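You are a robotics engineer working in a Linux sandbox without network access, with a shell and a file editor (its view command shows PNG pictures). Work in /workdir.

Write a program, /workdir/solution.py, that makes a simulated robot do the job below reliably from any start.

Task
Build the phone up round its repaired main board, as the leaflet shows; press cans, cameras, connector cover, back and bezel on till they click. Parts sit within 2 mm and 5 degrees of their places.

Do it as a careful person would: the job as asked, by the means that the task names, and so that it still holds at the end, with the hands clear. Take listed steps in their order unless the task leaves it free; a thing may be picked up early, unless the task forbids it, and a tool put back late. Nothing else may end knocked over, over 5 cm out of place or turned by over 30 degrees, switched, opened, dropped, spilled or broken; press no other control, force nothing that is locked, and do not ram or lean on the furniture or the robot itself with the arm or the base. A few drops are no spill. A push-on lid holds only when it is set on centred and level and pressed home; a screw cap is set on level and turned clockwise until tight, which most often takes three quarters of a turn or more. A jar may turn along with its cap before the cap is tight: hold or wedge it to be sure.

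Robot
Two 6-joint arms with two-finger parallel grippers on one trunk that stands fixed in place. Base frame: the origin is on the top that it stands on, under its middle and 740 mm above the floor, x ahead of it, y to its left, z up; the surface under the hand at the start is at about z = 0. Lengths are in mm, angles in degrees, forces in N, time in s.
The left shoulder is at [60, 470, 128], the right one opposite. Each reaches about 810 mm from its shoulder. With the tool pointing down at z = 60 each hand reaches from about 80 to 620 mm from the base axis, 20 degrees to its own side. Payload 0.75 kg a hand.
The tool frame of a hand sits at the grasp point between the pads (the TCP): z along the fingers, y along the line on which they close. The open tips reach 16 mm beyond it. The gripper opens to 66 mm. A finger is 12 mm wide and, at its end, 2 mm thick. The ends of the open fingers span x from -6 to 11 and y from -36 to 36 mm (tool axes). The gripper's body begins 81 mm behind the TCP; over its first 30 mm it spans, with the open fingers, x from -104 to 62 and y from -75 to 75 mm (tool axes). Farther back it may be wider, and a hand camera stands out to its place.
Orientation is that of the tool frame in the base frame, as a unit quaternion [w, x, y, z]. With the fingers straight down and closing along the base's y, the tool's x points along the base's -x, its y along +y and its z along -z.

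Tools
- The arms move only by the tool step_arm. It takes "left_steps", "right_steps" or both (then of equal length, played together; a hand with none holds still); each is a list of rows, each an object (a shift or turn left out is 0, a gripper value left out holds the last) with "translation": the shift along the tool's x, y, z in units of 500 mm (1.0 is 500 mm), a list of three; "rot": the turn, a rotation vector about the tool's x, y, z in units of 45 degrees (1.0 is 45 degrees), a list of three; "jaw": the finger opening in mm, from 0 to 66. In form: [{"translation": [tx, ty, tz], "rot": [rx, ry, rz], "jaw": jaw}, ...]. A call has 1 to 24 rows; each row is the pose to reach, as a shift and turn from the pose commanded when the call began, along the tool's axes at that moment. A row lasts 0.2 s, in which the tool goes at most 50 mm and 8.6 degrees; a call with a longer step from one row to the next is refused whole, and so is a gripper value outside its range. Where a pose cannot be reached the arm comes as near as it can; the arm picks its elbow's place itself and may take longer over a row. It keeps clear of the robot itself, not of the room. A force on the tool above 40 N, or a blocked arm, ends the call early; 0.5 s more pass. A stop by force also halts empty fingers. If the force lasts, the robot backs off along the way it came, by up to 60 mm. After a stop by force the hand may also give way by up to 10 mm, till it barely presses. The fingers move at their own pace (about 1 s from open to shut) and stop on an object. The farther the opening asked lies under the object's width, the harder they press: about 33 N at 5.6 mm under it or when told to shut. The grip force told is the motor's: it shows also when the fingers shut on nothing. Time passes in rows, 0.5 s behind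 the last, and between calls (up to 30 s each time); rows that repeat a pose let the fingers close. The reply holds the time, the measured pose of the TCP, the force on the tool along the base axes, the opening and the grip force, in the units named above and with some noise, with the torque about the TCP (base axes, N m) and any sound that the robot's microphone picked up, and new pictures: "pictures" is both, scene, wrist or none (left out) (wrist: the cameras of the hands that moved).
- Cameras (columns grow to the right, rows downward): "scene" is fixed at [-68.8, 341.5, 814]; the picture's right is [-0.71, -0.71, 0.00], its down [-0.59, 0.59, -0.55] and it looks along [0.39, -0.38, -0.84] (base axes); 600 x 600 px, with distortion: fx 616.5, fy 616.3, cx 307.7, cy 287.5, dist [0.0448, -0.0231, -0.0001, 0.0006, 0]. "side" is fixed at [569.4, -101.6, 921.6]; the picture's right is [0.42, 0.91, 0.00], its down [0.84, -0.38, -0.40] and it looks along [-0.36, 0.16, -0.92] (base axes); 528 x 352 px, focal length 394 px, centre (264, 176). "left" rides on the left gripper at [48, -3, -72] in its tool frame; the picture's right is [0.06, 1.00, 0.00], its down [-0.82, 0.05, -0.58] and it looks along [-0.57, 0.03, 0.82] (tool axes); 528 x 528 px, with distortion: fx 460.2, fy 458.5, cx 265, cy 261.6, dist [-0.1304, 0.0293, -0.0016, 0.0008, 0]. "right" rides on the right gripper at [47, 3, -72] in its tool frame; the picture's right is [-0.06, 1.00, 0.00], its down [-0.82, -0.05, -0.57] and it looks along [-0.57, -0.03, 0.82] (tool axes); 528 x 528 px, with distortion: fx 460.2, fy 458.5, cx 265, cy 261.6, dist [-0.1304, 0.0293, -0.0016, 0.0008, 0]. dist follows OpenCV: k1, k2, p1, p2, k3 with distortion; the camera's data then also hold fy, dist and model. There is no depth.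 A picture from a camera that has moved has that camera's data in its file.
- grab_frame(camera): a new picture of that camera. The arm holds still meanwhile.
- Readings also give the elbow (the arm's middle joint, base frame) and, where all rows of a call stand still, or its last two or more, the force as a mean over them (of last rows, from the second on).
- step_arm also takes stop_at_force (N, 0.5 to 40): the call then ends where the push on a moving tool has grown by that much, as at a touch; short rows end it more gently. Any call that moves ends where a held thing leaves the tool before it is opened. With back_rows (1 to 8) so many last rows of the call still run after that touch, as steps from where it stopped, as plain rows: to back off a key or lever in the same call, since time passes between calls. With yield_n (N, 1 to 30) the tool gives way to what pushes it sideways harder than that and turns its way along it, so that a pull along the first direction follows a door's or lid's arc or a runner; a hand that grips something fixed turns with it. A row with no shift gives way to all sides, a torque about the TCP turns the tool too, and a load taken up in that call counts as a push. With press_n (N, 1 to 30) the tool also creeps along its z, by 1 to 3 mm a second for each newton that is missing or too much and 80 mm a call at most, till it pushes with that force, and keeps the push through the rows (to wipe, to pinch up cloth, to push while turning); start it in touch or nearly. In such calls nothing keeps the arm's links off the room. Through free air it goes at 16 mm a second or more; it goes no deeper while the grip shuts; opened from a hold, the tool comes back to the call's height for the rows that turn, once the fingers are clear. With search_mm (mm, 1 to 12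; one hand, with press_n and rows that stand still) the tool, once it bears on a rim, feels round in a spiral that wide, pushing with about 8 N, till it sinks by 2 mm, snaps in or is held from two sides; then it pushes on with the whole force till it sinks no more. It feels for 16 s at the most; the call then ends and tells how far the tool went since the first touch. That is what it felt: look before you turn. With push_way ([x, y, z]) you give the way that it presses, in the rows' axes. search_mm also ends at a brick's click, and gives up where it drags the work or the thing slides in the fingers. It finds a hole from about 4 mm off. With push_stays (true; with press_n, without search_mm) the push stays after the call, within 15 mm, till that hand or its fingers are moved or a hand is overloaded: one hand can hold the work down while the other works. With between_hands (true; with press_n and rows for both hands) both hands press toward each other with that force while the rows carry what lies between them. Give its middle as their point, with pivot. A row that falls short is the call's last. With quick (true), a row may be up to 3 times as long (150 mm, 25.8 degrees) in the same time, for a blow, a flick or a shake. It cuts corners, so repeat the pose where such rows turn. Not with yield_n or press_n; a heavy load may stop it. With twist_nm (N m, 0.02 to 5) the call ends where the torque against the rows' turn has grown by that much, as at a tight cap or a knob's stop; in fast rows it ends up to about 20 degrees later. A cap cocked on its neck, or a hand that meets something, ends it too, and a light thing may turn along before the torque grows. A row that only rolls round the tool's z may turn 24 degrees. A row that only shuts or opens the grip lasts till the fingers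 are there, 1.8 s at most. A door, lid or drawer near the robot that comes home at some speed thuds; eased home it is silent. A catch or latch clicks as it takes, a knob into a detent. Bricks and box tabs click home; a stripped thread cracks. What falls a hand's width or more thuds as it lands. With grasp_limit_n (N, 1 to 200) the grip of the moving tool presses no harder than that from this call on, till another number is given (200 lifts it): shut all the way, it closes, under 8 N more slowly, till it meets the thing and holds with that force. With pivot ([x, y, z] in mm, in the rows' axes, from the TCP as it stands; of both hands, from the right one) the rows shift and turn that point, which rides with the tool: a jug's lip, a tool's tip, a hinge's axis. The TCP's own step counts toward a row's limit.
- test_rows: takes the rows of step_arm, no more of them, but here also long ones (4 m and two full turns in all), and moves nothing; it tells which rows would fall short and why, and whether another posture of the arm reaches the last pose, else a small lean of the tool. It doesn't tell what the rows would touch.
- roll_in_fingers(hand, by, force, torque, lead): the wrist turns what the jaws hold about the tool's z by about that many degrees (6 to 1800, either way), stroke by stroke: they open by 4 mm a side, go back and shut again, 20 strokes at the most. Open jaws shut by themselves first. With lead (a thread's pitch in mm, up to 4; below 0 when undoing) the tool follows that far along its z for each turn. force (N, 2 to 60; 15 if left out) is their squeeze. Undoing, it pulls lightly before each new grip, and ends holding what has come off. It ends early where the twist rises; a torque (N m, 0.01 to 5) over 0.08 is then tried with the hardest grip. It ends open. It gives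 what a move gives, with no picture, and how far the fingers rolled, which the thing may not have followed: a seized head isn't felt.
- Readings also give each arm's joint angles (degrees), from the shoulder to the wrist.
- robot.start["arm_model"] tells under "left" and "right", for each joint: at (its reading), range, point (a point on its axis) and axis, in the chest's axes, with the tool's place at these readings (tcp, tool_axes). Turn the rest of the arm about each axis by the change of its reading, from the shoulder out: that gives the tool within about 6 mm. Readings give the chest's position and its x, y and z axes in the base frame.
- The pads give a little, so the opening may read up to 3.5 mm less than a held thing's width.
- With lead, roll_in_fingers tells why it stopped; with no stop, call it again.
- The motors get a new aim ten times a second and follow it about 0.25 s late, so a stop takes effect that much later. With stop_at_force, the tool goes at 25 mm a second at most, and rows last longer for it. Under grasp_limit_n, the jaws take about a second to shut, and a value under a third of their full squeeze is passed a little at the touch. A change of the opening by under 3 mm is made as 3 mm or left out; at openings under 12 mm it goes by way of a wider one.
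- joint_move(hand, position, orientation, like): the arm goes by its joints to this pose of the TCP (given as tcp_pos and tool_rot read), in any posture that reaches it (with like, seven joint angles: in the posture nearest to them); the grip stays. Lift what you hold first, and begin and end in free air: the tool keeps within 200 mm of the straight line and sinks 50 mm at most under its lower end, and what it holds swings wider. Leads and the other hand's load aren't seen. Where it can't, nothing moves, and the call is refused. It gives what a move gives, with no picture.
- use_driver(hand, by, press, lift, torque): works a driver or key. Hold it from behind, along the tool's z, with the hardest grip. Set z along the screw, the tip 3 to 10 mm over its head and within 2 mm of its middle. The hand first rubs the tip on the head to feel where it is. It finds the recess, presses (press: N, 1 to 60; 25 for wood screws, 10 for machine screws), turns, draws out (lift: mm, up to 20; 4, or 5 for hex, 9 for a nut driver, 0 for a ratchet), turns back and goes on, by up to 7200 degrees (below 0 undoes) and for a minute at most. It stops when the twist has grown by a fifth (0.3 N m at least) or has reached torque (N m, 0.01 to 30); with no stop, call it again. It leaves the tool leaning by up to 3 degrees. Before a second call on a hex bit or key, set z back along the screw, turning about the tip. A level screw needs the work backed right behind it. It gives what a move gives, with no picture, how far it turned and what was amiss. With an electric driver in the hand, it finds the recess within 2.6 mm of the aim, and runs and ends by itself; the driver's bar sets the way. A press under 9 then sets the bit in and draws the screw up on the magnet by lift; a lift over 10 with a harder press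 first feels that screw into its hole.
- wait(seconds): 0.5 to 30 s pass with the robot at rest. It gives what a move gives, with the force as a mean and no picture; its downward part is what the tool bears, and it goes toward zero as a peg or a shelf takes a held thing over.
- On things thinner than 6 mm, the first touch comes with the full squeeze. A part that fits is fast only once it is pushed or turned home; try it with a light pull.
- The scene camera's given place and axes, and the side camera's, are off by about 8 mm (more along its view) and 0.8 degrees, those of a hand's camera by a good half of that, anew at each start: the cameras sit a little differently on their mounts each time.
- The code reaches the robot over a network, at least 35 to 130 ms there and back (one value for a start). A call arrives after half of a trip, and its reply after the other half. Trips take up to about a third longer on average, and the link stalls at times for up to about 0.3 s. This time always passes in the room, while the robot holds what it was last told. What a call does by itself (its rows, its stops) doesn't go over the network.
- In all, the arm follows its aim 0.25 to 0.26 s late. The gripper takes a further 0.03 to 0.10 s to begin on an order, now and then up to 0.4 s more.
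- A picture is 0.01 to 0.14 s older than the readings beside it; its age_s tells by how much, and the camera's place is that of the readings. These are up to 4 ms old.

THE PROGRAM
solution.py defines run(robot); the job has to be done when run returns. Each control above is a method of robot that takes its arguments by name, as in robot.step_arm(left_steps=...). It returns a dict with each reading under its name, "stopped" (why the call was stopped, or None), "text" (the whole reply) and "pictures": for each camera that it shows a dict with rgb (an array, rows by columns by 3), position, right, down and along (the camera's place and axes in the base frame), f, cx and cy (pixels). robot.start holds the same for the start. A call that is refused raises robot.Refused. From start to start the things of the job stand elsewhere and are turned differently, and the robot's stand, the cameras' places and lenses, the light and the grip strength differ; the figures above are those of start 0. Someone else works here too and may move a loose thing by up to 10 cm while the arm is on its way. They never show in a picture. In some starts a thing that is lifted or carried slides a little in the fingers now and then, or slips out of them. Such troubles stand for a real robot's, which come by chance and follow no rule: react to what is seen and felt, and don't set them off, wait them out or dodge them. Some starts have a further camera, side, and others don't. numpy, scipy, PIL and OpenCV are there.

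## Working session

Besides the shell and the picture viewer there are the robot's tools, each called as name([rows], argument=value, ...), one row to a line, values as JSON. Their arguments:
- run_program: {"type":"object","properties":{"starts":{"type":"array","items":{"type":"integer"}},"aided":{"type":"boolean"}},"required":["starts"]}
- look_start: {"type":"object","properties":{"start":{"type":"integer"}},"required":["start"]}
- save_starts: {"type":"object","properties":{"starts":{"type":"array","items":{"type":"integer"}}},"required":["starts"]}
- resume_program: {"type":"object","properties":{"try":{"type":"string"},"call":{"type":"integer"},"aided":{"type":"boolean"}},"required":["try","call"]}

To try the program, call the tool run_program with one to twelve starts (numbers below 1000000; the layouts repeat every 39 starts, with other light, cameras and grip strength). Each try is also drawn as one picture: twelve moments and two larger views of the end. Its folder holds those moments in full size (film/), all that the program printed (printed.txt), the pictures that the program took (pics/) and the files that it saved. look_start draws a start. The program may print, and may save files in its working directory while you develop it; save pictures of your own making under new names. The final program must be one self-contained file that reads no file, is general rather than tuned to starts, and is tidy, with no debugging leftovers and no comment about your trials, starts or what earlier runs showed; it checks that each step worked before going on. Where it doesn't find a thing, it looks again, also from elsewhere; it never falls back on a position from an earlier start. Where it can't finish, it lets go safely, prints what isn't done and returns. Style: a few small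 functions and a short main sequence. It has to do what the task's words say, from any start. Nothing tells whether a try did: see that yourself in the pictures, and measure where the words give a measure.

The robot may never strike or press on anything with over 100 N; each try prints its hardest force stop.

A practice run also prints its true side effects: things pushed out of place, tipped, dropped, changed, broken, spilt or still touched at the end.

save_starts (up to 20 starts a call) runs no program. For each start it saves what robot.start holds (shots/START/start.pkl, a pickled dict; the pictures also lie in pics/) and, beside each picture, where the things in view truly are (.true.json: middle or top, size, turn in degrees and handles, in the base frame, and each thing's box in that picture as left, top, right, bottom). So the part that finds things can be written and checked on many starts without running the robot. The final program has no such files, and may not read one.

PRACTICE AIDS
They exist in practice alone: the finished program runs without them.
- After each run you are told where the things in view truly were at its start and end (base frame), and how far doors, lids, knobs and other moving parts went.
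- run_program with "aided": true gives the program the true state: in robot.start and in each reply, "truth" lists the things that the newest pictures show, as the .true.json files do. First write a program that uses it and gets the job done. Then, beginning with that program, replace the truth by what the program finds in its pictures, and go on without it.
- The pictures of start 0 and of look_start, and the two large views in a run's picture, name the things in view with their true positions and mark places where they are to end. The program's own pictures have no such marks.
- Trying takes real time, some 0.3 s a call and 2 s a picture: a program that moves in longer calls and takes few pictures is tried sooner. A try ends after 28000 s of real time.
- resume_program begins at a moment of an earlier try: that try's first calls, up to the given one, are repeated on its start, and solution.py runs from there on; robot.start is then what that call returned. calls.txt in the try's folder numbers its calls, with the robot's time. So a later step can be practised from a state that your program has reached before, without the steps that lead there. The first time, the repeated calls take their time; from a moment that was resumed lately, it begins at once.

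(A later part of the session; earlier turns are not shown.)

```bash
cd /workdir; cat src/35_models.py src/40_kin.py src/50_arm.py
```

```text
# ---------------------------------------------------------------- the kit (mm; y runs to the phone's top)

TABLE, MAT, PINK, WHITE = (90, 115, 95), (200, 195, 180), (185, 112, 122), (232, 230, 222)
STEEL, SHINY, TIN, FLOOR = (140, 140, 142), (185, 183, 178), (140, 140, 135), (92, 96, 100)
DARK, BLACK, GREY, LENS = (42, 42, 42), (22, 22, 22), (80, 80, 82), (30, 35, 65)
BLUE, NAVY, TEAL, CYAN = (45, 60, 175), (35, 58, 90), (40, 80, 88), (50, 138, 143)
GOLD, ORANGE, RED, GREEN = (190, 140, 40), (205, 125, 40), (200, 45, 50), (85, 130, 95)
METALS = STEEL, SHINY, TIN, GOLD
GLEAMS = 1, 1.35, 1.8  # how much brighter metal may look, where it mirrors the light
BOTH = (-1, 1)


def box(w, h, top, colour, x=0, y=0, r=0):
    return x, y, w, h, r, top, colour


def disc(d, top, colour, x=0, y=0):
    return x, y, d, d, d / 2, top, colour


JIG = Body(0, [
    box(111.7, 195.7, 8, STEEL, r=8), box(51, 128, 22, BLACK),
    *[disc(7.2, 9.8, SHINY, 46 * u, 86 * v) for u in BOTH for v in BOTH],
    *[box(7, 13.5, 24.7, BLUE, 36.2 * u, y, .8) for u in BOTH for y in (62, -12)],
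    *[box(35.5, 9.2, 26.2, BLUE, 0, 79.2 * v, .8) for v in BOTH]])
FRAME = Body(22.5, [
    box(63.5, 147.3, 31.4, TEAL, r=5.4), box(57.5, 141.3, 25.1, FLOOR, r=3.3),
    *[box(21.8, 9, 27.3, DARK, 18 * u, 66.2) for u in BOTH], box(57.5, 1.5, 27.3, DARK, y=61.9),
    *[box(57.5, 1.5, top, DARK, y=y) for y, top in ((20.8, 30.3), (-33.7, 30.2), (-50.5, 27.3))],
    *[box(1.4, 54.5, 30.3, DARK, 28.2 * u, -6.45) for u in BOTH], box(1.5, 20, 27.3, DARK, -5.25, -60.7),
    disc(14.3, 26.4, DARK, -17, -42.1), disc(10.5, 25.1, FLOOR, -17, -42.1),
    box(22.6, 15.3, 27.7, SHINY, 16.3, -42.2)])
SHAPES = {
    "main board": [
        box(56.7, 38, 1.5, NAVY, r=2), box(7.1, 11.2, 4.7, GREY, 21.5, 12.5, .5),
        box(15, 15, 1.9, SHINY, -19, 8.9), box(13.2, 13.2, 1.6, NAVY, -19, 8.9),
        box(12.5, 12.5, 1.9, SHINY, -19, -8.1), box(10.7, 10.7, 1.6, NAVY, -19, -8.1),
        box(6.4, 2.2, 1.8, GOLD, -19, 8.9), box(5.1, 2.2, 1.8, GOLD, -19, -8.1),
        box(17.9, 20, 2.1, SHINY, 1, 5), box(15.6, 17.6, 2, DARK, 1, 5),
        box(9.9, 11.9, 2.1, SHINY, 20, -4), box(7.6, 9.6, 2, DARK, 20, -4),
        box(17.8, 4.9, 2.1, GOLD, 1, -13.5), box(15.6, 2.6, 2, DARK, 1, -13.5)],
    "large can": [box(19.9, 22, 2.4, TIN), *[disc(1, 2.4, DARK, 5 * u, 6 * v) for u in BOTH for v in BOTH]],
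    "small can": [box(11.8, 14, 2.4, TIN), disc(1, 2.4, DARK)],
    "large camera": [box(12.4, 12.4, 3.6, DARK), box(12.2, 12.2, 3.8, TIN), disc(9.4, 4.1, DARK)],
    "small camera": [box(10, 10, 3.3, DARK), box(9.8, 9.8, 3.5, GOLD), disc(7.5, 3.9, DARK)],
    "connector cover": [box(20, 6.9, 2.2, ORANGE)],
    "coin motor": [disc(9.7, 3.5, TIN), disc(7.1, 3.6, RED)],
    "earpiece": [box(12.7, 6.8, 3.8, SHINY), box(9.5, 3.5, 3.9, DARK)],
    "charging board": [box(32.5, 18.7, .9, GREEN, r=2.2), box(8.5, 6.8, 3.5, SHINY, -11, -5.2, 1),
                       box(11.1, 4, 1.2, DARK, 7, 4.1)],
    "loudspeaker": [box(21.9, 18.5, 4.7, DARK, r=2.8), box(15.1, 11.2, 4.9, TIN), box(11, 7, 5, GREY)],
    "battery": [box(53, 51.5, 4.1, WHITE, r=1.5), box(52.7, 7.7, 4.1, GOLD, y=21.6)],
    "coil plate": [box(53.7, 51.8, .7, DARK, r=1), disc(43.6, .9, ORANGE), disc(19.7, .9, DARK)],
    "SIM carrier": [box(23.2, 13, 1.4, TIN, -1, r=2), box(12.4, 9, 1.5, WHITE, -1), box(7.9, 6.3, 1.5, GOLD, -1.6),
                    box(2.4, 14.9, 2.2, TEAL, 11.3)],
    "back": [box(60.3, 144.4, 1, CYAN, r=5), disc(8.8, 1, DARK, -19, 50.3), disc(7, 1, DARK, -19, 33.3)],
    "bezel": [box(16.8, 32.9, 2.1, BLACK, r=2.6), disc(12.2, 2.4, TIN, y=8.5), disc(9.7, 2.4, LENS, y=8.5),
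              disc(9, 2.4, TIN, y=-8.5), disc(6.5, 2.4, LENS, y=-8.5)]}
# Per hand: the width of its mat, and for each part its place on the mat and the size of its rest.
RESTS = {
    "left": (169.9, {
        "main board": (-35, -85, 41, 18), "earpiece": (48, 35, 7.8, 15.8), "coin motor": (45, -85, 15.9, 6.8),
        "loudspeaker": (-40, 90, 27.9, 9.9), "charging board": (30, 90, 39.9, 9.9),
        "large can": (-45, -20, 27.9, 10.8), "small can": (0, -20, 19.8, 7.9),
        "connector cover": (48, -20, 8.8, 15.8), "large camera": (-45, 35, 17.8, 7.8),
        "small camera": (0, 35, 15.8, 6.8)}),
    "right": (189.9, {
        "back": (45, -30, 30, 100), "battery": (-50, -80, 31, 31), "coil plate": (-50, 0, 31, 31),
        "SIM carrier": (-62, 85, 14.8, 21.8), "bezel": (10, 90, 8.9, 39.8)})}
REST_TOP = 13
MATS = {side: Body(0, [box(width, 249.9, 5, MAT, r=6.3),
                       *[box(w, h, REST_TOP, PINK, x, y, .5) for x, y, w, h in rests.values()]])
        for side, (width, rests) in RESTS.items()}
BODIES = {name: Body(0, shapes) for name, shapes in SHAPES.items()}


# ---------------------------------------------------------------- the arms

UPPER_ARM, FOREARM, HAND, CRANK = 305.9, 300, 199.8, 11.3
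WIDE = 66.
SIGN = {"left": -1, "right": 1}
FLANGE = turn("y", 90)
DOWN = turn("y", 180)
LOWEST, HIGHEST = np.array([-170, -60, 21, -170, 8, -170]), np.array([170, 68, 165, 170, 123, 170])
STIFFNESS = np.array([250, 265, 227, 80, 80, 40])  # N m a radian
OFFSETS = [(.2, .2, 1.2), (.2, .7, .2), (.2, 1.5, .2), (3, .2, .2), (.2, 2.5, .2), (.2, .2, 3)]


def links(side, q):
    s = SIGN[side]
    return [pose((60, -470 * s, 128), turn("z", s * q[0])), pose(rot=turn("y", q[1] + CRANK - 90)),
            pose((UPPER_ARM, 0, 0), turn("y", q[2] - CRANK)), pose((FOREARM, 0, 0), turn("x", s * q[3])),
            pose(rot=turn("y", q[4])), pose((HAND, 0, 0), turn("x", s * q[5]) @ FLANGE)]


def forward(side, q):
    return np.linalg.multi_dot(links(side, q))


def backward(side, T):
    """The joint angles for a pose of the tool."""
    s = SIGN[side]
    wrist = carry(T, (0, 0, -HAND)) - (60, -470 * s, 128)
    span = min(norm(wrist), UPPER_ARM + FOREARM - .01)
    heading, bend, up = np.degrees([
        np.arctan2(wrist[1], wrist[0]),
        np.arccos((span ** 2 - UPPER_ARM ** 2 - FOREARM ** 2) / (2 * UPPER_ARM * FOREARM)),
        np.arcsin(unit(wrist)[2]) + np.arccos((UPPER_ARM ** 2 + span ** 2 - FOREARM ** 2) / (2 * UPPER_ARM * span))])
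    hand = (turn("z", heading) @ turn("y", bend - up)).T @ T[:3, :3] @ FLANGE.T
    a, b, c = Rotation.from_matrix(hand).as_euler("XYX", degrees=True)
    return np.array([s * heading, 90 - CRANK - up, bend + CRANK, s * a, b, s * c])



def sag(q):
    """How far the arm's weight bends each joint."""
    upper, fore = np.sin(np.radians([q[1] + CRANK, q[1] + q[2]]))
    return np.array([0, 1.13 * upper + .8 * fore, .33 * fore, 0, .08, 0])


def band(q):
    """How far each joint's friction lets it trail its aim."""
    return np.array([.14, .45 + .45 * sag(q)[1], .33, .17, .28, .16])


# A finger's outline near its tip, from the middle of the tip's edge: far side, tip, near side.
FINGER = np.array([[(-5.9, .2, -2.4), (-24.5, 5.4, -53)], [(3.4, 0, 0), (-3.4, -.1, 0)],
                   [(9.6, 12.25, -23.85), (5.3, 2.5, -1.9)]])
FINGER_HULL = np.array([(-5.6, -.6, .6), (5.5, -.6, .6), (5.5, 2.2, .6), (-30, 6, -64), (15.5, 23, -48),
                        (-30, 70, -64), (15.5, 70, -48)])
TIPS = pose((3, 0, 17.3))
FINE, IDLE = [0, 2, 4], [1, 3, 5]
PARKED = backward("left", pose((250, 380, 217), DOWN))


class Arm:
    """Moves the fingertips to true poses, by a model of the arm that the pictures keep correcting."""

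    def __init__(self, robot, world, side):
        self.robot, self.world, self.side = robot, world, side
        self.shoulder = links(side, np.zeros(6))[0][:2, 3]
        self.joints = [f"{side} joint {k}" for k in range(6)]
        self.tool, self.tips, self.camera = f"{side} tool", f"{side} tips", f"{side} camera"
        world.put(side, None, np.eye(4), (2, 2, 2, .3, .3, .3))
        for joint, parent, offset in zip(self.joints, [side] + self.joints, OFFSETS):
            world.put(joint, parent, np.eye(4), (1, 1, 1, *offset))
        self.q, self.clicks = None, 0
        self.take(robot.start)
        self.aim, self.ordered, self.jaw = self.q, self.order(self.q), self.opening
        view = View(robot.start["pictures"][side])
        world.put(self.camera, self.tool, inv(forward(side, self.q)) @ view.given, (3.3, 3.3, 6, .4, .4, .4))
        world.put(self.tips, self.tool, TIPS, (1, .3, 1.5, .1, .2, .1))
        self.see_fingers(view)

    def note(self, tool):
        """Note a reading of the tool's pose."""
        q = backward(self.side, tool)
        moved, self.q = np.zeros(6) if self.q is None else np.abs(q - self.q), q
        for joint, link, offset, way in zip(self.joints, links(self.side, q), OFFSETS, moved):
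            self.world.nominal[joint] = link
            self.world.loosen(joint, np.r_[0, 0, 0, np.greater(offset, .2) * .008 * way ** .5])
        self.world.put(self.tool, self.joints[-1], np.eye(4), (.1, .1, .1, .05, .05, .05))

    def take(self, reply):
        turned = Rotation.from_quat(reply[self.side + "_tool_rot"], scalar_first=True).as_matrix()
        self.note(pose(reply[self.side + "_tcp_pos"], turned))
        self.reply, self.opening = reply, reply[self.side + "_opening"]
        for sound in re.findall("snap|click|pop", " ".join(re.findall("heard.*", reply.get("text", "")))):
            self.clicks += -1 if sound == "pop" else 1

    def picture(self):
        self.play([self.aim], pictures="wrist")
        return View(self.reply["pictures"][self.side])

    def see(self):
        """A picture from this hand, with the fingers blanked out."""
        view = self.picture()
        for hull in self.both(FINGER_HULL):
            uv = view.pixels(carry(self.world.at(self.tips, self.camera), hull))
            cv2.fillConvexPoly(view.clear, cv2.convexHull(uv.astype(np.int32)), 0)
        return view

    def both(self, points, opening=None):
        """Points of one finger, for both fingers."""
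        moved = points + (0, (self.opening if opening is None else opening) / 2, 0)
        return np.array([moved, moved * (1, -1, 1)])

    def see_fingers(self, view):
        """Learn where the fingers are before the camera. Tells whether they stood out from the ground well enough."""
        T = self.world.at(self.tips, self.camera)
        one, other = carry(T, self.both(FINGER))
        start, end = np.r_[one, other[:, ::-1]].transpose(1, 0, 2)
        points = np.linspace(start, end, 14).reshape(-1, 3)
        aside = view.aside(points, np.tile(end - start, (14, 1)))
        fit = Edges(view, T, points, aside, np.full(points.shape, 40.)).fit(T, self.world.doubt(self.tips, self.camera))
        if fit.share > .72:
            self.world.correct(self.tips, self.camera, fit)
        return fit.share > .72

    def reached(self, q):
        """Where the tips truly are at these joint readings."""
        T = self.world.at(self.side)
        for joint, link in zip(self.joints, links(self.side, q)):
            T = T @ link @ self.world.error[joint]
        return T @ self.world.at(self.tips, self.joints[-1])

    def angles(self, goal):
        """The joint readings at which the tips truly have this pose, or None if it is out of reach."""
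        q = plain = backward(self.side, goal @ inv(TIPS))
        for _ in range(4):
            q = q + plain - backward(self.side, self.reached(q) @ inv(TIPS))
        good = (q > LOWEST).all() and (q < HIGHEST).all() and norm((self.reached(q) - goal)[:3, 3]) < .3
        return q if good else None

    def order(self, aim):
        """The pose to command for the joints to rest at these angles."""
        return forward(self.side, aim - sag(aim))

    def arrive(self, aim, reply):
        self.take(reply)
        self.aim = self.q if reply["stopped"] else aim
        self.ordered = self.order(self.aim)
        if reply["stopped"]:
            raise Trouble(reply["stopped"].split(";")[0])

    def swing(self, aim):
        """Go to these joint angles through free air; this also fixes the pose from which later rows count."""
        T = self.order(aim)
        self.arrive(aim, self.robot.joint_move(
            hand=self.side, position=list(T[:3, 3]), like=list(np.insert(aim, 2, 0)),
            orientation=list(Rotation.from_matrix(T[:3, :3]).as_quat(scalar_first=True))))

    def play(self, stations, pace=20, **options):
        """Aim the joints at each set of angles in turn, in rows of at most pace mm."""
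        path, jaw = [], float(min(self.jaw, WIDE))
        for start, end in zip([self.aim] + stations, stations):
            way = gap(forward(self.side, start), forward(self.side, end))
            path += list(np.linspace(start, end, int(max(norm(way[:3]) / pace, norm(way[3:]) / 7)) + 2)[1:])
        for aims in (path[k:k + 24] for k in range(0, len(path), 24)):
            steps = [untwist(inv(self.ordered) @ self.order(q)) for q in aims]
            rows = [{"translation": list(v[:3] / 500), "rot": list(v[3:] / 45), "jaw": jaw} for v in steps]
            self.arrive(aims[-1], self.robot.step_arm(**{self.side + "_steps": rows}, **options))

    def must_reach(self, goal):
        q = self.angles(goal)
        if q is None:
            raise Trouble(f"the {self.side} hand cannot reach there")
        return q

    def lead(self, way, gain=6):
        """How far beyond its goal each joint is aimed, to get there against its friction."""
        return np.clip(gain * way, -.9 * band(self.q), .9 * band(self.q))

    def go(self, *goals, pace=10):
        """Move the tips in straight lines through these poses; they stop within a few millimetres of the last."""
        here, q, stations = self.world.at(self.tips), self.q, []
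        for goal in goals:
            way = gap(here, goal)
            count = int(max(norm(way[:3]), 2 * norm(way[3:])) / 35) + 1
            for k in range(1, count + 1):
                before, q = q, self.must_reach(shifted(here, way * k / count))
                lead = self.lead((q - before) * count)
                stations += [before + lead, q + lead] if k == 1 else [q + lead]
            here = goal
        self.play(stations + [stations[-1], q], pace)

    def settle(self, goal, across=.25, height=.4, spin=.4, point=(0, 0, 0)):
        """Ease the tips, or a point they carry, to a pose close by. A fixed commanded orientation keeps the wrist quiet."""
        def missing():
            return carry(goal, point) - carry(self.world.at(self.tips), point)

        def near(slack):
            return norm(missing()[:2]) < across * slack and abs(missing()[2]) < height * slack

        for _ in range(6):
            if norm(missing()) < 3 and abs(gap(self.world.at(self.tips), goal)[5]) < spin:
                break
            self.go(goal, pace=5)
        rest, lever, even = self.aim, self.lever(), np.eye(6)[:, FINE]
        turns = lever[3:] @ (np.eye(6) - sag_slope(self.q))
        even[IDLE] = -solve(turns[:, IDLE], turns[:, FINE])
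        for k in range(20):
            blocked = (np.abs(rest - self.q) > band(self.q) + .45)[FINE].any()
            if blocked or near(1 + max(k - 8, 0) / 6):
                break
            miss = missing()
            miss[2] -= np.clip(miss[2], -height / 2, height / 2)
            need = np.zeros(6)
            need[FINE] = solve(lever[:3, FINE], miss)
            rest = self.slack(rest + even @ (.6 * need[FINE]))
            self.play([self.slack(rest + even @ self.lead(need, 3)[FINE])] * 2)
        self.aim = (rest + self.q) / 2 if blocked else rest

    def slack(self, aim):
        """This aim, with the shoulder's kept within its friction, as it would break loose with a jerk."""
        return np.r_[aim[0], np.clip(aim[1], *self.q[1] + np.array([-.6, .8]) * band(self.q)[1]), aim[2:]]

    def push(self, q, force):
        """Bend the joints so that the tips, which touch something at these readings, push on it with this force."""
        bend = np.degrees(force @ np.degrees(self.lever()[:3]) / 1000 / STIFFNESS)
        self.play([q + bend + self.lead(bend, 1)] * 2, 3)

    def withdraw(self):
        """Rise clear of the work, whatever came before."""
        here = self.world.at(self.tips)
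        inward = unit(self.shoulder - here[:2, 3])
        clear = flat(*inward * 15, max(80 - here[2, 3], 0)) @ here
        self.play([self.q + backward(self.side, goal @ inv(TIPS)) - backward(self.side, here @ inv(TIPS))
                   for goal in (flat(z=min(20, (clear - here)[2, 3])) @ here, clear)], 8)
        self.swing(self.aim)

    def park(self):
        if self.aim is not PARKED:
            self.withdraw()
            self.swing(PARKED)

    def lever(self):
        """How a degree of each joint moves the tips."""
        here = self.reached(self.q)
        return np.stack([gap(here, self.reached(self.q + e / 100)) * 100 for e in np.eye(6)], 1)

    def grip(self, jaw, rows=3, **options):
        self.jaw = jaw
        self.play([self.aim] * rows, **options)


def sag_slope(q):
    return np.stack([sag(q + e) - sag(q) for e in np.eye(6)], 1)


def gap(here, there):
    """The shift and the turn from one pose to another, in the base's axes."""
    return np.r_[(there - here)[:3, 3], untwist(there @ inv(here))[3:]]


def shifted(here, way):
    """The pose that lies this gap away."""
    return pose(here[:3, 3] + way[:3], twist(way)[:3, :3] @ here[:3, :3])
```

```bash
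cd /workdir; cat src/60_bench.py src/65_find.py
```

```text
# ---------------------------------------------------------------- the bench

SEEN = .45  # the share of a thing's edges that must meet the picture
BASES = {"jig": 22, "left mat": 10, "right mat": 10}  # with the height of what shows of each
# Spreads of a pose: along x, y and z, then about them.
ROUGH = 40, 40, .3, .05, .05, 10
STIRRED = .2, .2, 0, 0, 0, .2


def facing(yaw, pitch=0):
    """Fingers down, turned about the vertical and leaning about the line on which they close."""
    return turn("z", yaw) @ turn("y", pitch) @ DOWN


class Bench:
    """The arms and all that is known of the things before them."""

    def __init__(self, robot):
        self.robot, self.world, self.bodies = robot, World(), {}
        self.arms = {side: Arm(robot, self.world, side) for side in SIGN}
        self.arm, self.view = self.arms["left"], None  # the one at work, and its newest picture
        self.fast = set()  # the parts that have been pushed home
        self.add("jig", JIG, None, np.eye(4), np.zeros(6))
        self.add("frame", FRAME, "jig", np.eye(4), (.4, .4, .1, .1, .1, .3))
        for side, (_, rests) in RESTS.items():
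            self.add(side + " mat", MATS[side], None, np.eye(4), np.zeros(6))
            for name, rest in rests.items():
                self.add(name, BODIES[name], side + " mat", flat(*rest[:2], REST_TOP), (.7, .7, .1, .3, .3, 1.5))

    def add(self, name, body, parent, T, spread):
        self.bodies[name] = body
        self.world.put(name, parent, T, spread)

    def use(self, arm):
        """Work with this arm from now on, with the other out of its way."""
        if arm is not self.arm:
            self.arm.park()
        self.arm = arm
        return arm

    def nearest(self, point):
        return min(self.arms.values(), key=lambda arm: norm(arm.shoulder - point[:2]))

    def under(self, name):
        """The things on which this one rests, from the bottom up, and itself."""
        return [other for other, _ in self.world.chain(name)[1:]]

    def sunk(self, points, but):
        """How deep each point lies in the things on the bench, apart from one."""
        depth = -points[:, 2]
        for name in self.bodies.keys() - self.upon(but):
            body, local = self.bodies[name], carry(inv(self.world.at(name)), points)
            depth = np.maximum(depth, body.tops[body.at(local[:, :2])] - local[:, 2])
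        return depth

    def upon(self, name):
        """This thing and all that it carries."""
        return [other for other in self.bodies if name in dict(self.world.chain(other))]

    def fit(self, name, T=None, doubt=None):
        """Fit a thing to the newest picture, by default from where it is thought to be."""
        camera = self.arm.camera
        scene = {other: (body, self.world.at(other, camera)) for other, body in self.bodies.items()}
        if T is None:
            T, doubt = scene[name][1], self.world.doubt(name, camera)
        scene.update({other: (self.bodies[other], T @ self.world.at(other, name)) for other in self.upon(name)})
        fits = [self.view.edges(self.bodies[name], T, scene.values(), gleam).fit(T, doubt) for gleam in GLEAMS]
        return max(fits, key=lambda fit: np.nan_to_num(fit.share))

    def refit(self, name, rough, spread):
        """Fit a thing from a rough pose in the base frame."""
        first = self.fit(name, inv(self.world.at(self.arm.camera)) @ rough, np.diag(np.square(spread)))
        return self.fit(name, first.pose, np.diag(np.square(spread) / 16))

    def look(self, *names):
        """Correct the poses of these things by a new picture. Tells which of them were seen, and how well."""
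        self.view, seen = self.arm.see(), {}
        for name in names:
            fit = self.fit(name)
            if self.world.parent[name] == self.arm.tips and fit.share < .8:
                fit = self.follow_slide(name, fit)
            if fit.share > SEEN:
                self.world.correct(name, self.arm.camera, fit)
                seen[name] = fit.share
        return seen

    def check(self, name, spread):
        """Make sure that a thing lies where it is thought to, within about this spread."""
        for below in self.under(name)[1:-1]:
            self.world.loosen(below, STIRRED)
        self.world.loosen(name, spread)
        if name not in self.look(*self.under(name)):
            raise Trouble(f"the {name} is not where it should be")

    def follow_slide(self, name, fit):
        """A held part may have slid down between the fingers."""
        camera, slide = self.arm.camera, np.array([.2, .2, 1.5, 2, 2, .5])
        slid = self.fit(name, self.world.at(name, camera), self.world.doubt(name, camera) + np.diag(slide ** 2))
        if slid.share > max(fit.share + .15, SEEN) and slid.move[2] < -.6:
            self.world.loosen(name, slide)
            return slid
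        return fit

    def pattern(self, name):
        return plan_of([(self.bodies[other], self.world.at(other, name)) for other in self.upon(name)])

    def overlook(self):
        """Rough places of the jig and the mats, from the scene camera."""
        view = View(self.robot.grab_frame(camera="scene")["pictures"]["scene"])
        for name, height in BASES.items():
            found = view.spot(view.given, self.pattern(name), (300, 0, height), 330)[0]
            self.world.put(name, None, found @ flat(z=-height), ROUGH)

    def vantages(self, point, distance):
        """Turn the camera on a point, from one side after another."""
        for yaw in np.array([55, 18, 88]) * SIGN[self.arm.side]:
            for pitch in 10, 0, -10, -20, -30:
                rot = facing(yaw, pitch)
                q = self.arm.angles(pose(point - rot @ (np.array([-.33, 0, .94]) * distance - (-45, 0, 89)), rot))
                if q is not None and q[2] > 42:
                    self.arm.swing(q)
                    yield
                    break

    def survey(self, name):
        """Find the jig or a mat with the hand's camera, from its rough place on."""
        world, camera, height = self.world, self.arm.camera, BASES[name]
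        for _ in self.vantages(world.at(name)[:3, 3], 260):
            self.view, middle = self.arm.see(), carry(world.at(name), (0, 0, height))
            for found in self.view.spot(world.at(camera), self.pattern(name), middle, 120)[:3]:
                fit = self.refit(name, found @ flat(z=-height), (5, 5, 10, 3, 3, 3))
                if fit.share > SEEN:
                    miss = untwist(inv(fit.pose) @ world.at(name, camera))
                    if miss @ solve(world.doubt(name, camera) + np.eye(6), miss) > 16:
                        world.put(name, None, flat(*found[:2, 3], 0, yaw_of(found)), ROUGH)
                    world.correct(name, camera, fit)
                    return
        raise Trouble(f"the {name} was not found")

    def get_to_know(self):
        """Find everything, and learn how each arm truly stands to it."""
        for arm in self.arms.values():
            arm.swing(PARKED)
        self.overlook()
        for side in "right", "left":
            arm = self.use(self.arms[side])
            self.survey(side + " mat")
            arm.grip(30)
            if not any(arm.see_fingers(arm.picture()) for _ in self.vantages(self.world.at(side + " mat")[:3, 3], 260)):
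                raise Trouble("the fingers were not made out")
            arm.grip(WIDE)
            self.survey("jig")
            self.check("frame", STIRRED)


# ---------------------------------------------------------------- looking for a part that has got away

SURE = .58  # the share of its edges that must meet the picture


def grain(plan):
    """How strong the edge at each cell is and which way it runs, whichever of its sides is the lighter."""
    dx, dy = (cv2.Sobel(np.sqrt(plan), -1, *axis) / 8 for axis in ((1, 0), (0, 1)))
    return np.dstack([(dx * dx - dy * dy).sum(2), (2 * dx * dy).sum(2)]) / (dx * dx + dy * dy + .07).sum(2)[..., None]


def lookalikes(view, camera, body, middle, last):
    """Flat poses round a point at which the picture has a body's edges and colours, each with its likeness.

    Of turns that look alike, the one nearest to its last pose wins."""
    cell = np.clip(body.half.min() / 12, .55, 2)
    size = fft.next_fast_len(int((220 + 2 * norm(body.half)) / cell), True)
    grid = lattice(np.full(2, size), cell) + np.float32(middle)
    stamp = lattice(np.full(2, 2 * int(norm(body.half) / cell) + 1), cell)
    uv = view.pixels(carry(inv(camera), grid))
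    plan = view.sample(uv, cell)

    def spectrum(*layers):
        return fft.rfft2(np.float32(np.dstack(layers)).transpose(2, 0, 1), (size, size))
    picture = spectrum(grain(plan) * view.shows(uv)[..., None], tints(plan), np.square(tints(plan)).sum(2))
    likeness = []
    for yaw in range(0, 360, 6):
        shape = body.at(carry(flat(yaw=-yaw), stamp)[..., :2])
        painted = cv2.GaussianBlur(np.float32(np.where(shape[..., None], body.colours[shape], TABLE)), (0, 0), .8)
        lines, colours, area = grain(painted), tints(painted), (shape[..., None] > 0) / (shape > 0).sum()
        both = picture * spectrum(lines / norm(lines, axis=2).sum(), -2 * colours * area, area).conj()
        unlike = fft.irfft2(both[2:].sum(0), (size, size)) + (np.square(colours) * area).sum()
        likeness.append(fft.irfft2(both[:2].sum(0), (size, size)) - .5 * np.sqrt(unlike.clip(0))
                        + .05 * np.cos(np.radians(yaw - yaw_of(last))))
    likeness = np.float32(likeness)[:, :-len(stamp), :-len(stamp)]
    best, grid = likeness.max(0), grid[len(stamp) // 2:, len(stamp) // 2:]
    return [(best[i, j], flat(*grid[i, j], 6 * likeness[:, i, j].argmax()))
            for i, j in np.argwhere(best == cv2.dilate(best, np.ones((13, 13))))]


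def resting(bench, name, T):
    """The pose in which a part, at this place and turn, lies on what is under it."""
    body, level = BODIES[name], flat(*T[:2, 3], 0, yaw_of(T))
    foot = lattice((15, 15), 1 / 7).reshape(-1, 3) * (*body.half - 1.7, 0)
    foot = foot[body.at(foot[:, :2]) > 0]
    a, b, z = linprog((0, 0, 1), -(foot + (0, 0, 1)), -bench.sunk(carry(level, foot), name),
                      bounds=[(-.8, .8), (-.8, .8), (0, None)]).x
    return level @ pose((0, 0, z), Rotation.align_vectors([(-a, -b, 1)], [(0, 0, 1)])[0].as_matrix())


def lying(T):
    """The spread of a fallen part's pose; a slanting one is less sure."""
    slant = min(tilt_of(T), 10)
    return 1.5 + slant / 5, 1.5 + slant / 5, .5 + slant / 5, 2 + slant / 2, 2 + slant / 2, 5


def sightings(bench, name, middle, last):
    """Poses, best first, at which the newest picture may show a part lying round a point."""
    body, camera, scored = BODIES[name], bench.world.at(bench.arm.camera), []
    finds = [find for height in (8, 28) for find in lookalikes(bench.view, camera, body, (*middle[:2], height), last)]
    for likeness, T in sorted(finds, key=lambda find: -find[0])[:8]:
        ray = (T - camera)[:3, 3]
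        for _ in range(3):
            T = flat(*ray * (resting(bench, name, T)[2, 3] + body.tops[1] - T[2, 3]) / ray[2]) @ T
        T = resting(bench, name, T)
        fit = bench.refit(name, T, lying(T))
        if fit.share > SURE:
            scored.append((fit.share + likeness, camera @ fit.pose))
    return best_first(scored)


def confirm(bench, name, T):
    """Whether closer looks from two sides bear out that a part lies at this pose; if so, it is noted there."""
    world, votes = bench.world, 0
    ground = min(("frame", "left mat", "right mat"), key=lambda other: norm((world.at(other) - T)[:2, 3]))
    world.put(name, ground, inv(world.at(ground)) @ T, lying(T))
    for _ in bench.vantages(T[:3, 3], 135 + BODIES[name].half.max()):
        votes += 1 if bench.look(*bench.under(name)).get(name, 0) > SURE else -1
        if abs(votes) == 2:
            break
    return votes > 0


def find(bench, part):
    """Look for a part where it was last known, then round there, then all over the bench."""
    world, last = bench.world, bench.world.at(part.name)
    bench.use(bench.nearest(last[:3, 3]))
    if world.parent[part.name] and confirm(bench, part.name, last):
        return
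    for T in last, *(world.at(base) for base in sorted(BASES, key=lambda base: norm(world.at(base) - last))):
        bench.use(bench.nearest(T[:3, 3]))
        for _ in bench.vantages((*T[:2, 3], 8), 210):
            bench.look(*BASES)
            if any(confirm(bench, part.name, seen) for seen in sightings(bench, part.name, T[:3, 3], last)[:2]):
                return
    raise Hopeless(f"the {part.name} was not found")
```

```bash
cd /workdir; cat src/70_parts.py src/80_main.py
```

```text
# ---------------------------------------------------------------- choosing a grip


@dataclass
class Part:
    name: str
    host: str
    seat: tuple  # where its underside belongs on the host
    across: bool = False  # the fingers close along its x, else along its y
    clicks: bool = False
    slides: bool = False  # it goes in from the side
    hold: tuple = (0, 0)
    depth: float = 4  # how far below its top the fingers reach
    squeeze: float = 10

    @property
    def side(self):
        return "left" if self.name in RESTS["left"][1] else "right"

    @property
    def body(self):
        return BODIES[self.name]

    @property
    def home(self):
        return self.host, pose(self.seat)

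    @property
    def rest(self):
        return self.side + " mat", flat(*RESTS[self.side][1][self.name][:2], REST_TOP)


PARTS = [
    Part("main board", "frame", (0, 41.3, 25.1)),
    Part("large can", "main board", (1, 5, 1.5), clicks=True),
    Part("small can", "main board", (20, -4, 1.5), clicks=True),
    Part("large camera", "main board", (-19, 8.9, 1.6), clicks=True),
    Part("small camera", "main board", (-19, -8.1, 1.6), clicks=True),
    Part("connector cover", "main board", (1, -13.5, 1.5), across=True, clicks=True),
    Part("coin motor", "frame", (-17, -42.1, 25.1)),
    Part("earpiece", "frame", (0, 66.8, 25.1), across=True, hold=(0, -1)),
    Part("charging board", "frame", (12.1, -61, 25.1)),
    Part("loudspeaker", "frame", (-17.4, -61, 25.1)),
    Part("battery", "frame", (0, -6.4, 25.1), depth=6, squeeze=25),
    Part("coil plate", "battery", (0, 0, 4.1)),
    Part("SIM carrier", "frame", (19.3, -42.2, 25.1), slides=True, hold=(14.3, 0), depth=5),
    Part("back", "frame", (0, 0, 31.2), across=True, clicks=True),
    Part("bezel", "back", (-19, 41.8, 1), across=True, clicks=True)]
FINGER_SKIN = np.array([(x, y, -h) for h in (0, .7, 1.5, 3, 5, 8, 13, 20, 30)
                        for x in np.linspace(-5.3 - .37 * h, 5.2 + .2 * h, 12)
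                        for y in np.linspace(.1 * h - .2, 1.9 + .445 * h, 4)])
PALM = np.array([(x, y, -98) for x in (-107, 60) for y in (-75, 75)])


def above(T, height):
    return flat(z=height) @ T


def grip_on(body, hold, depth, yaw, lean):
    """The tips' pose on a body, with the middle of what they touch at the hold."""
    rot = facing(yaw, -lean)
    downhill = rot[:, 0] * (-1 if rot[2, 0] > 0 else 1)
    touch = min(10, depth / (1e-6 - downhill[2]))
    return pose((*(hold - downhill[:2] * (5 - touch / 2)), body.tops[1] - depth - 5 * downhill[2]), rot)


def width_in(body, grip):
    return 2 * (body.half[np.abs(grip[:2, 1]).argmax()] - 1)


def headroom(bench, arm, part, tips, openings):
    """How far this pose of the tips must be raised for the hand to clear all but the part."""
    skin = np.vstack([PALM, *(finger for opening in openings for finger in arm.both(FINGER_SKIN, opening))])
    return bench.sunk(carry(tips, skin), part.name).max()


def reaches(arm, elbow, *goals):
    """Whether the tips can go to these poses and rise from them, with the elbow bent by so much."""
    return all(q is not None and q[2] > elbow for q in (arm.angles(above(T, h)) for T in goals for h in (0, 30)))


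def try_grip(bench, arm, part, goal, hold, yaw, least):
    """The most upright grip of this kind that takes the part to a goal, and the depth that it lacks for want of room."""
    here, there = bench.world.at(part.name), bench.world.at(goal[0]) @ goal[1]
    for lean in range(least, 45, 4):
        grip = grip_on(part.body, hold, part.depth, yaw, lean)
        width = width_in(part.body, grip)
        if width < WIDE - 4 and reaches(arm, 50 - lean / 2, here @ grip, there @ grip):
            lack = max(headroom(bench, arm, part, here @ grip, (width, width + 3, min(width + 6, WIDE))), 0)
            return above(grip, lack), lack
    return None, np.inf


def choose_grip(bench, part):
    """An arm, a grip and where to take the part: its seat if that can be done, else its rest."""
    usual = 90 if part.across else 90 + 90 * SIGN[part.side]
    grip, lack = try_grip(bench, bench.arms[part.side], part, part.home, part.hold, usual, 20 * part.slides)
    if lack < .3:
        return bench.arms[part.side], grip, part.home
    choices, goals = [], [part.rest] if part.slides else [part.home, part.rest]
    for arm, goal, turned, aside in product(bench.arms.values(), goals, (0, 180, 90, 270), (0, -.5, .5)):
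        hold = aside * (part.body.half - 1) * turn("z", usual + turned)[:2, 0]
        grip, lack = try_grip(bench, arm, part, goal, hold, usual + turned, 0)
        if lack < part.depth - .5:
            fall = headroom(bench, arm, part, bench.world.at(goal[0]) @ goal[1] @ grip, [width_in(part.body, grip) + 2])
            cost = abs(aside) + max(fall, 1) / 3 + (180 - tilt_of(grip)) / 40 + 2 * (goal[0] != part.host) + turned / 900
            choices.append((min(part.depth - lack, 3) - cost, (arm, grip, goal)))
    if not choices:
        raise Trouble(f"the {part.name} cannot be gripped where it lies")
    return best_first(choices)[0]


# ---------------------------------------------------------------- picking, placing and pressing

CRUISE = 44
WALL, NOSE = 31.75, -12.6  # the frame's side with the SIM slot, and the carrier's inner end
# The way of the SIM carrier into its slot: how far out from its seat, and how far above it.
SLOT_WAY = (28, 1), (26.5, .8), (25.3, .7), (23.8, .6), (22.2, .2), (20.4, .1), (18.4, .1), (16.4, .1)


def travel(arm, goal):
    """Up, across and down to a pose; the hand turns the way that its wrist allows."""
    up, over = (above(T, max(CRUISE - T[2, 3], 0)) for T in (arm.world.at(arm.tips), goal))
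    halfway = pose((up + over)[:3, 3] / 2, arm.reached((arm.q + arm.must_reach(over)) / 2)[:3, :3])
    arm.go(up, halfway, over, goal, pace=20)


def rise(arm, height):
    arm.go(above(arm.world.at(arm.tips), height), pace=8)


def pick(bench, part, grip):
    world, arm, name = bench.world, bench.arm, part.name
    ground, width = bench.under(name), width_in(part.body, grip)

    def goal(height=0):
        return world.at(name) @ above(grip, height)
    arm.jaw = spread = width + (10 if headroom(bench, arm, part, goal(), (width + 8, width + 10)) < 0 else 6)
    travel(arm, goal(30))
    bench.check(name, (1.5, 1.5, 0, 0, 0, 2.5))
    arm.go(goal(11))
    bench.check(name, (.4, .4, 0, 0, 0, 1))
    arm.settle(goal(part.depth + 1), .7, 1, 1)
    for _ in range(3):
        arm.settle(goal(), .6, .4, 1)
        bench.check(name, (.3, .3, 0, 0, 0, .7))
        arm.settle(goal(), .4, .25, 1)
        if pinch(bench, part, grip):
            world.move(name, arm.tips, (.1, .1, .1, .5, .5, .3))
            rise(arm, 28)
            bench.look(*ground)
            return
        arm.grip(spread)
    raise Trouble(f"the {name} was not gripped")


def pinch(bench, part, grip):
    """Shut the fingers on a part, which centres it between them. Tells whether they hold it as meant."""
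    world, arm, name = bench.world, bench.arm, part.name
    before, closing = world.at(arm.tips, name), np.abs(grip[:2, 1])
    arm.grip(0, 6, grasp_limit_n=part.squeeze)
    jolt, miss = (gap(T, world.at(arm.tips, name))[:3] for T in (before, grip))
    good = abs(miss[2]) < 1.2 and norm(miss[:2]) < 1.5 and abs(arm.opening - width_in(part.body, grip)) < 2.2
    world.loosen(name, (*(closing + .15 + np.abs(jolt[:2])), .05, .3, .3, 1.5))
    if good:
        world.correct(name, arm.tips, Fit(inv(grip), 1, None, np.diag([*100 * closing, 0, 0, 0, 4]), np.zeros(6)))
    bench.look(*bench.under(name))
    return good


def place(bench, part, host, seat):
    """Let the part go just above its seat, as low as the fingers have room for."""
    world, arm, name = bench.world, bench.arm, part.name
    ground, loose = bench.under(host), arm.opening + 3.3

    def goal(height):
        seated = world.at(host) @ seat @ world.at(arm.tips, name)
        return above(seated, max(headroom(bench, arm, part, seated, (loose - 3, loose)) + .5, 1.2) + height)
    travel(arm, goal(16))
    for below in ground[1:]:
        world.loosen(below, STIRRED)
    if not bench.look(*ground, name).keys() & ground:
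        raise Trouble(f"the {host} is not where it should be")
    arm.go(goal(7))
    for height, across, within in (1, .6, 1), (0, .25, .4), (0, .25, .4):
        bench.look(*ground, name)
        arm.settle(goal(height), across, within)
    arm.grip(loose)
    world.put(name, host, seat, np.zeros(6))
    rise(arm, 25)
    arm.grip(WIDE)
    bench.check(name, (1, 1, .7, 1.5, 1.5, 2.5))


def poke(arm, point):
    """The pose of the shut tips on this point: flat on it, unless the arm would be at full stretch."""
    out = point[:2] - arm.shoulder
    for lean in range(0, 41, 2):
        rot = facing(np.degrees(np.arctan2(out[1], out[0])), -lean)
        touch = pose(point - min(1 + .75 * lean, 4) * rot[:, 0], rot)
        if reaches(arm, 42 - 10 * (lean > 2), touch):
            break
    return touch


def press(bench, part):
    """Push on the part's middle, harder and harder, till it clicks."""
    world, arm, name = bench.world, bench.arm, part.name

    def touch(height):
        return above(poke(arm, carry(world.at(name), (0, 0, part.body.tops.max()))), height)
    arm.jaw, heard = WIDE, arm.clicks
    travel(arm, touch(22))
    bench.check(name, STIRRED)
    arm.go(touch(12))
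    bench.look(*bench.under(name))
    arm.grip(0, 6)
    arm.settle(touch(3), .7, 1, 2)
    arm.settle(touch(.7), .4, .4, 2)
    q = arm.q
    try:
        for force in range(4, 33, 4):
            arm.push(q, np.array([0, 0, -force]))
            if arm.clicks > heard or norm(arm.reply[arm.side + "_force"]) > 33:
                break
        arm.push(q, np.zeros(3))
        arm.go(touch(25), pace=8)
    finally:
        if arm.clicks > heard:
            bench.fast.add(name)
            world.put(name, *part.home, STIRRED)
    arm.grip(WIDE)
    if name not in bench.fast:
        bench.check(name, (.7, .7, .5, 1.5, 1.5, 1.5))


def slide_in(bench, part):
    """Feed the SIM carrier into its slot, till it stays there by itself."""
    world, arm, name = bench.world, bench.arm, part.name
    dipped = twist(np.array([0, 0, 0, -1.2, -5, 0]))  # only its inner end may touch, or it would tip the frame

    def goal(out, up):
        return (world.at("frame") @ flat(out, 0, up) @ pose(part.seat) @ flat(NOSE) @ dipped @ flat(-NOSE)
                @ world.at(arm.tips, name))
    travel(arm, goal(35, 20))
    world.loosen("frame", STIRRED)
    bench.look("jig", "frame", name)
    arm.go(goal(31, 4))
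    bench.look("jig", "frame", name)
    try:
        for out, up in SLOT_WAY:
            arm.settle(goal(out, up), .4, .3, .8 if out > 26 else 9, carry(world.at(name, arm.tips), (NOSE, 0, 0)))
            world.loosen(name, (.05, .05, .1, .1, .5, .1))
            world.loosen("frame", np.multiply((.1, .1, .05, .05, .05, .1), out < 25))
            if len(bench.look("jig", "frame", name).keys() - {"jig"}) < 2 or offset(world, part)[0] > out + 2.5:
                raise Trouble("it does not go into its slot")
    except Trouble:
        if offset(world, part)[0] > 19:  # farther in, it can be let go and pushed on
            arm.go(shifted(world.at(arm.tips), np.r_[14 * world.at("frame")[:3, 0], 0, 0, 0]), pace=4)
            raise
    arm.grip(width_in(part.body, world.at(arm.tips, name)) + 7)
    world.move(name, "frame", np.zeros(6))
    arm.go(shifted(world.at(arm.tips), np.r_[12 * world.at("frame")[:3, 0], 0, 0, 0]))
    bench.check(name, (1, .3, 1.5, 1.5, 7, 1))


def push_in(bench, part):
    """Push the SIM carrier home by shutting the fingers astride the frame's side; they move truer than the arm."""
    world, arm, name = bench.world, bench.arm, part.name
    line = pose((WALL, part.seat[1], 25.7), turn("y", 8))  # the outer tip's way: it rises, as the carrier's end must
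    start = offset(world, part)[0]

    def astride(height):
        return above(world.at("frame") @ line @ pose((max(start, 14) + 3 - WIDE / 2, 0, 0), facing(90)), height)

    def middle():
        return (inv(line) @ world.at(arm.tips, "frame"))[0, 3]

    def check():
        bench.check("frame" if hidden(world, part) else name, (.6, .3, .4, .5, 1.5, .7))
    arm.jaw = WIDE
    travel(arm, astride(20))
    check()
    arm.go(astride(8))
    for height in 4, 0, 0:
        bench.look("jig", "frame")
        arm.settle(astride(height), .4, .3, 1)
    for out in min(start, 7), .3:
        arm.grip(2 * (out - middle()), 5)
        world.put(name, "frame", flat(out) @ pose(part.seat), STIRRED)
        check()
    if middle() + arm.opening / 2 < 1.3:
        bench.fast.add(name)
    arm.grip(WIDE)
    rise(arm, 20)


# ---------------------------------------------------------------- the job


def offset(world, part):
    """How far the part is from its seat."""
    return untwist(inv(pose(part.seat)) @ world.at(part.name, part.host))


def seated(world, part):
    """Whether the part lies in its place, or so that a push will take it there."""
    off = np.abs(offset(world, part))
    if part.slides:
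        return (off < (20, 2, 2, 10, 10, 10)).all()
    return norm(off[:2]) < 1.6 and off[2] < (2.7 if part.clicks else 1.2) and off[3:].max() < (6 if part.clicks else 3.5)


def hidden(world, part):
    """Whether the part is so far in its slot that it no longer shows."""
    return part.slides and seated(world, part) and offset(world, part)[0] < 5


def done(bench, part):
    return part.name in bench.fast if part.clicks or part.slides else seated(bench.world, part)


def advance(bench, part):
    """Take the next step that the part's place calls for."""
    if not seated(bench.world, part):
        arm, grip, (host, seat) = choose_grip(bench, part)
        bench.use(arm)
        pick(bench, part, grip)
        if part.slides and host == part.host:
            slide_in(bench, part)
        else:
            place(bench, part, host, seat)
    elif part.slides:
        bench.use(bench.arms[part.side])
        push_in(bench, part)
    else:
        bench.use(bench.nearest(bench.world.at(part.name)[:3, 3]))
        press(bench, part)


def free_hand(bench, part):
    """Get clear of the work, and lay the part down if the hand still has it."""
    world, arm, name = bench.world, bench.arm, part.name
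    taken, last = world.parent[name] == arm.tips, world.at(name)
    if not taken and arm.opening > 3:
        arm.grip(arm.opening + 4)
    arm.withdraw()
    if taken and arm.opening < 3:
        world.put(name, None, last, np.zeros(6))
    elif taken:
        host, seat = part.rest if arm.side == part.side else part.home
        world.loosen(name, (.5, .5, 1, 3, 3, 2))
        bench.survey(bench.under(host)[0])
        place(bench, part, host, seat)
    arm.grip(WIDE)


def recover(bench, part):
    """Free the hand and see anew where things are."""
    free_hand(bench, part)
    bench.survey("jig")
    bench.world.loosen("frame", (.7, .7, 0, 0, 0, .7))
    for _ in bench.vantages(bench.world.at("frame")[:3, 3] + (0, 0, 25), 190):
        if "frame" not in bench.look("jig", "frame"):
            bench.world.loosen("frame", (2, 2, 2, 1.5, 1.5, 2))
    if part.name not in bench.fast and not hidden(bench.world, part):
        bench.use(bench.arms[part.side])
        bench.survey(part.side + " mat")
        find(bench, part)


def install(bench, part):
    step = advance
    for _ in range(10):
        try:
            step(bench, part)
            if done(bench, part):
                return
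            step = advance
        except (Trouble, bench.robot.Refused) as trouble:
            print(f"{part.name}: {trouble}")
            step = recover
    free_hand(bench, part)
    raise Hopeless(f"the {part.name} would not go in")


def run(robot):
    bench, todo = Bench(robot), list(PARTS)
    try:
        bench.get_to_know()
        while todo:
            install(bench, todo[0])
            todo.pop(0)
        print("The phone is built up.")
    except (Trouble, Hopeless, robot.Refused) as reason:
        print(f"Not done, as {reason}:", ", ".join(part.name for part in todo))
    with suppress(Trouble, robot.Refused):
        bench.arm.park()
```

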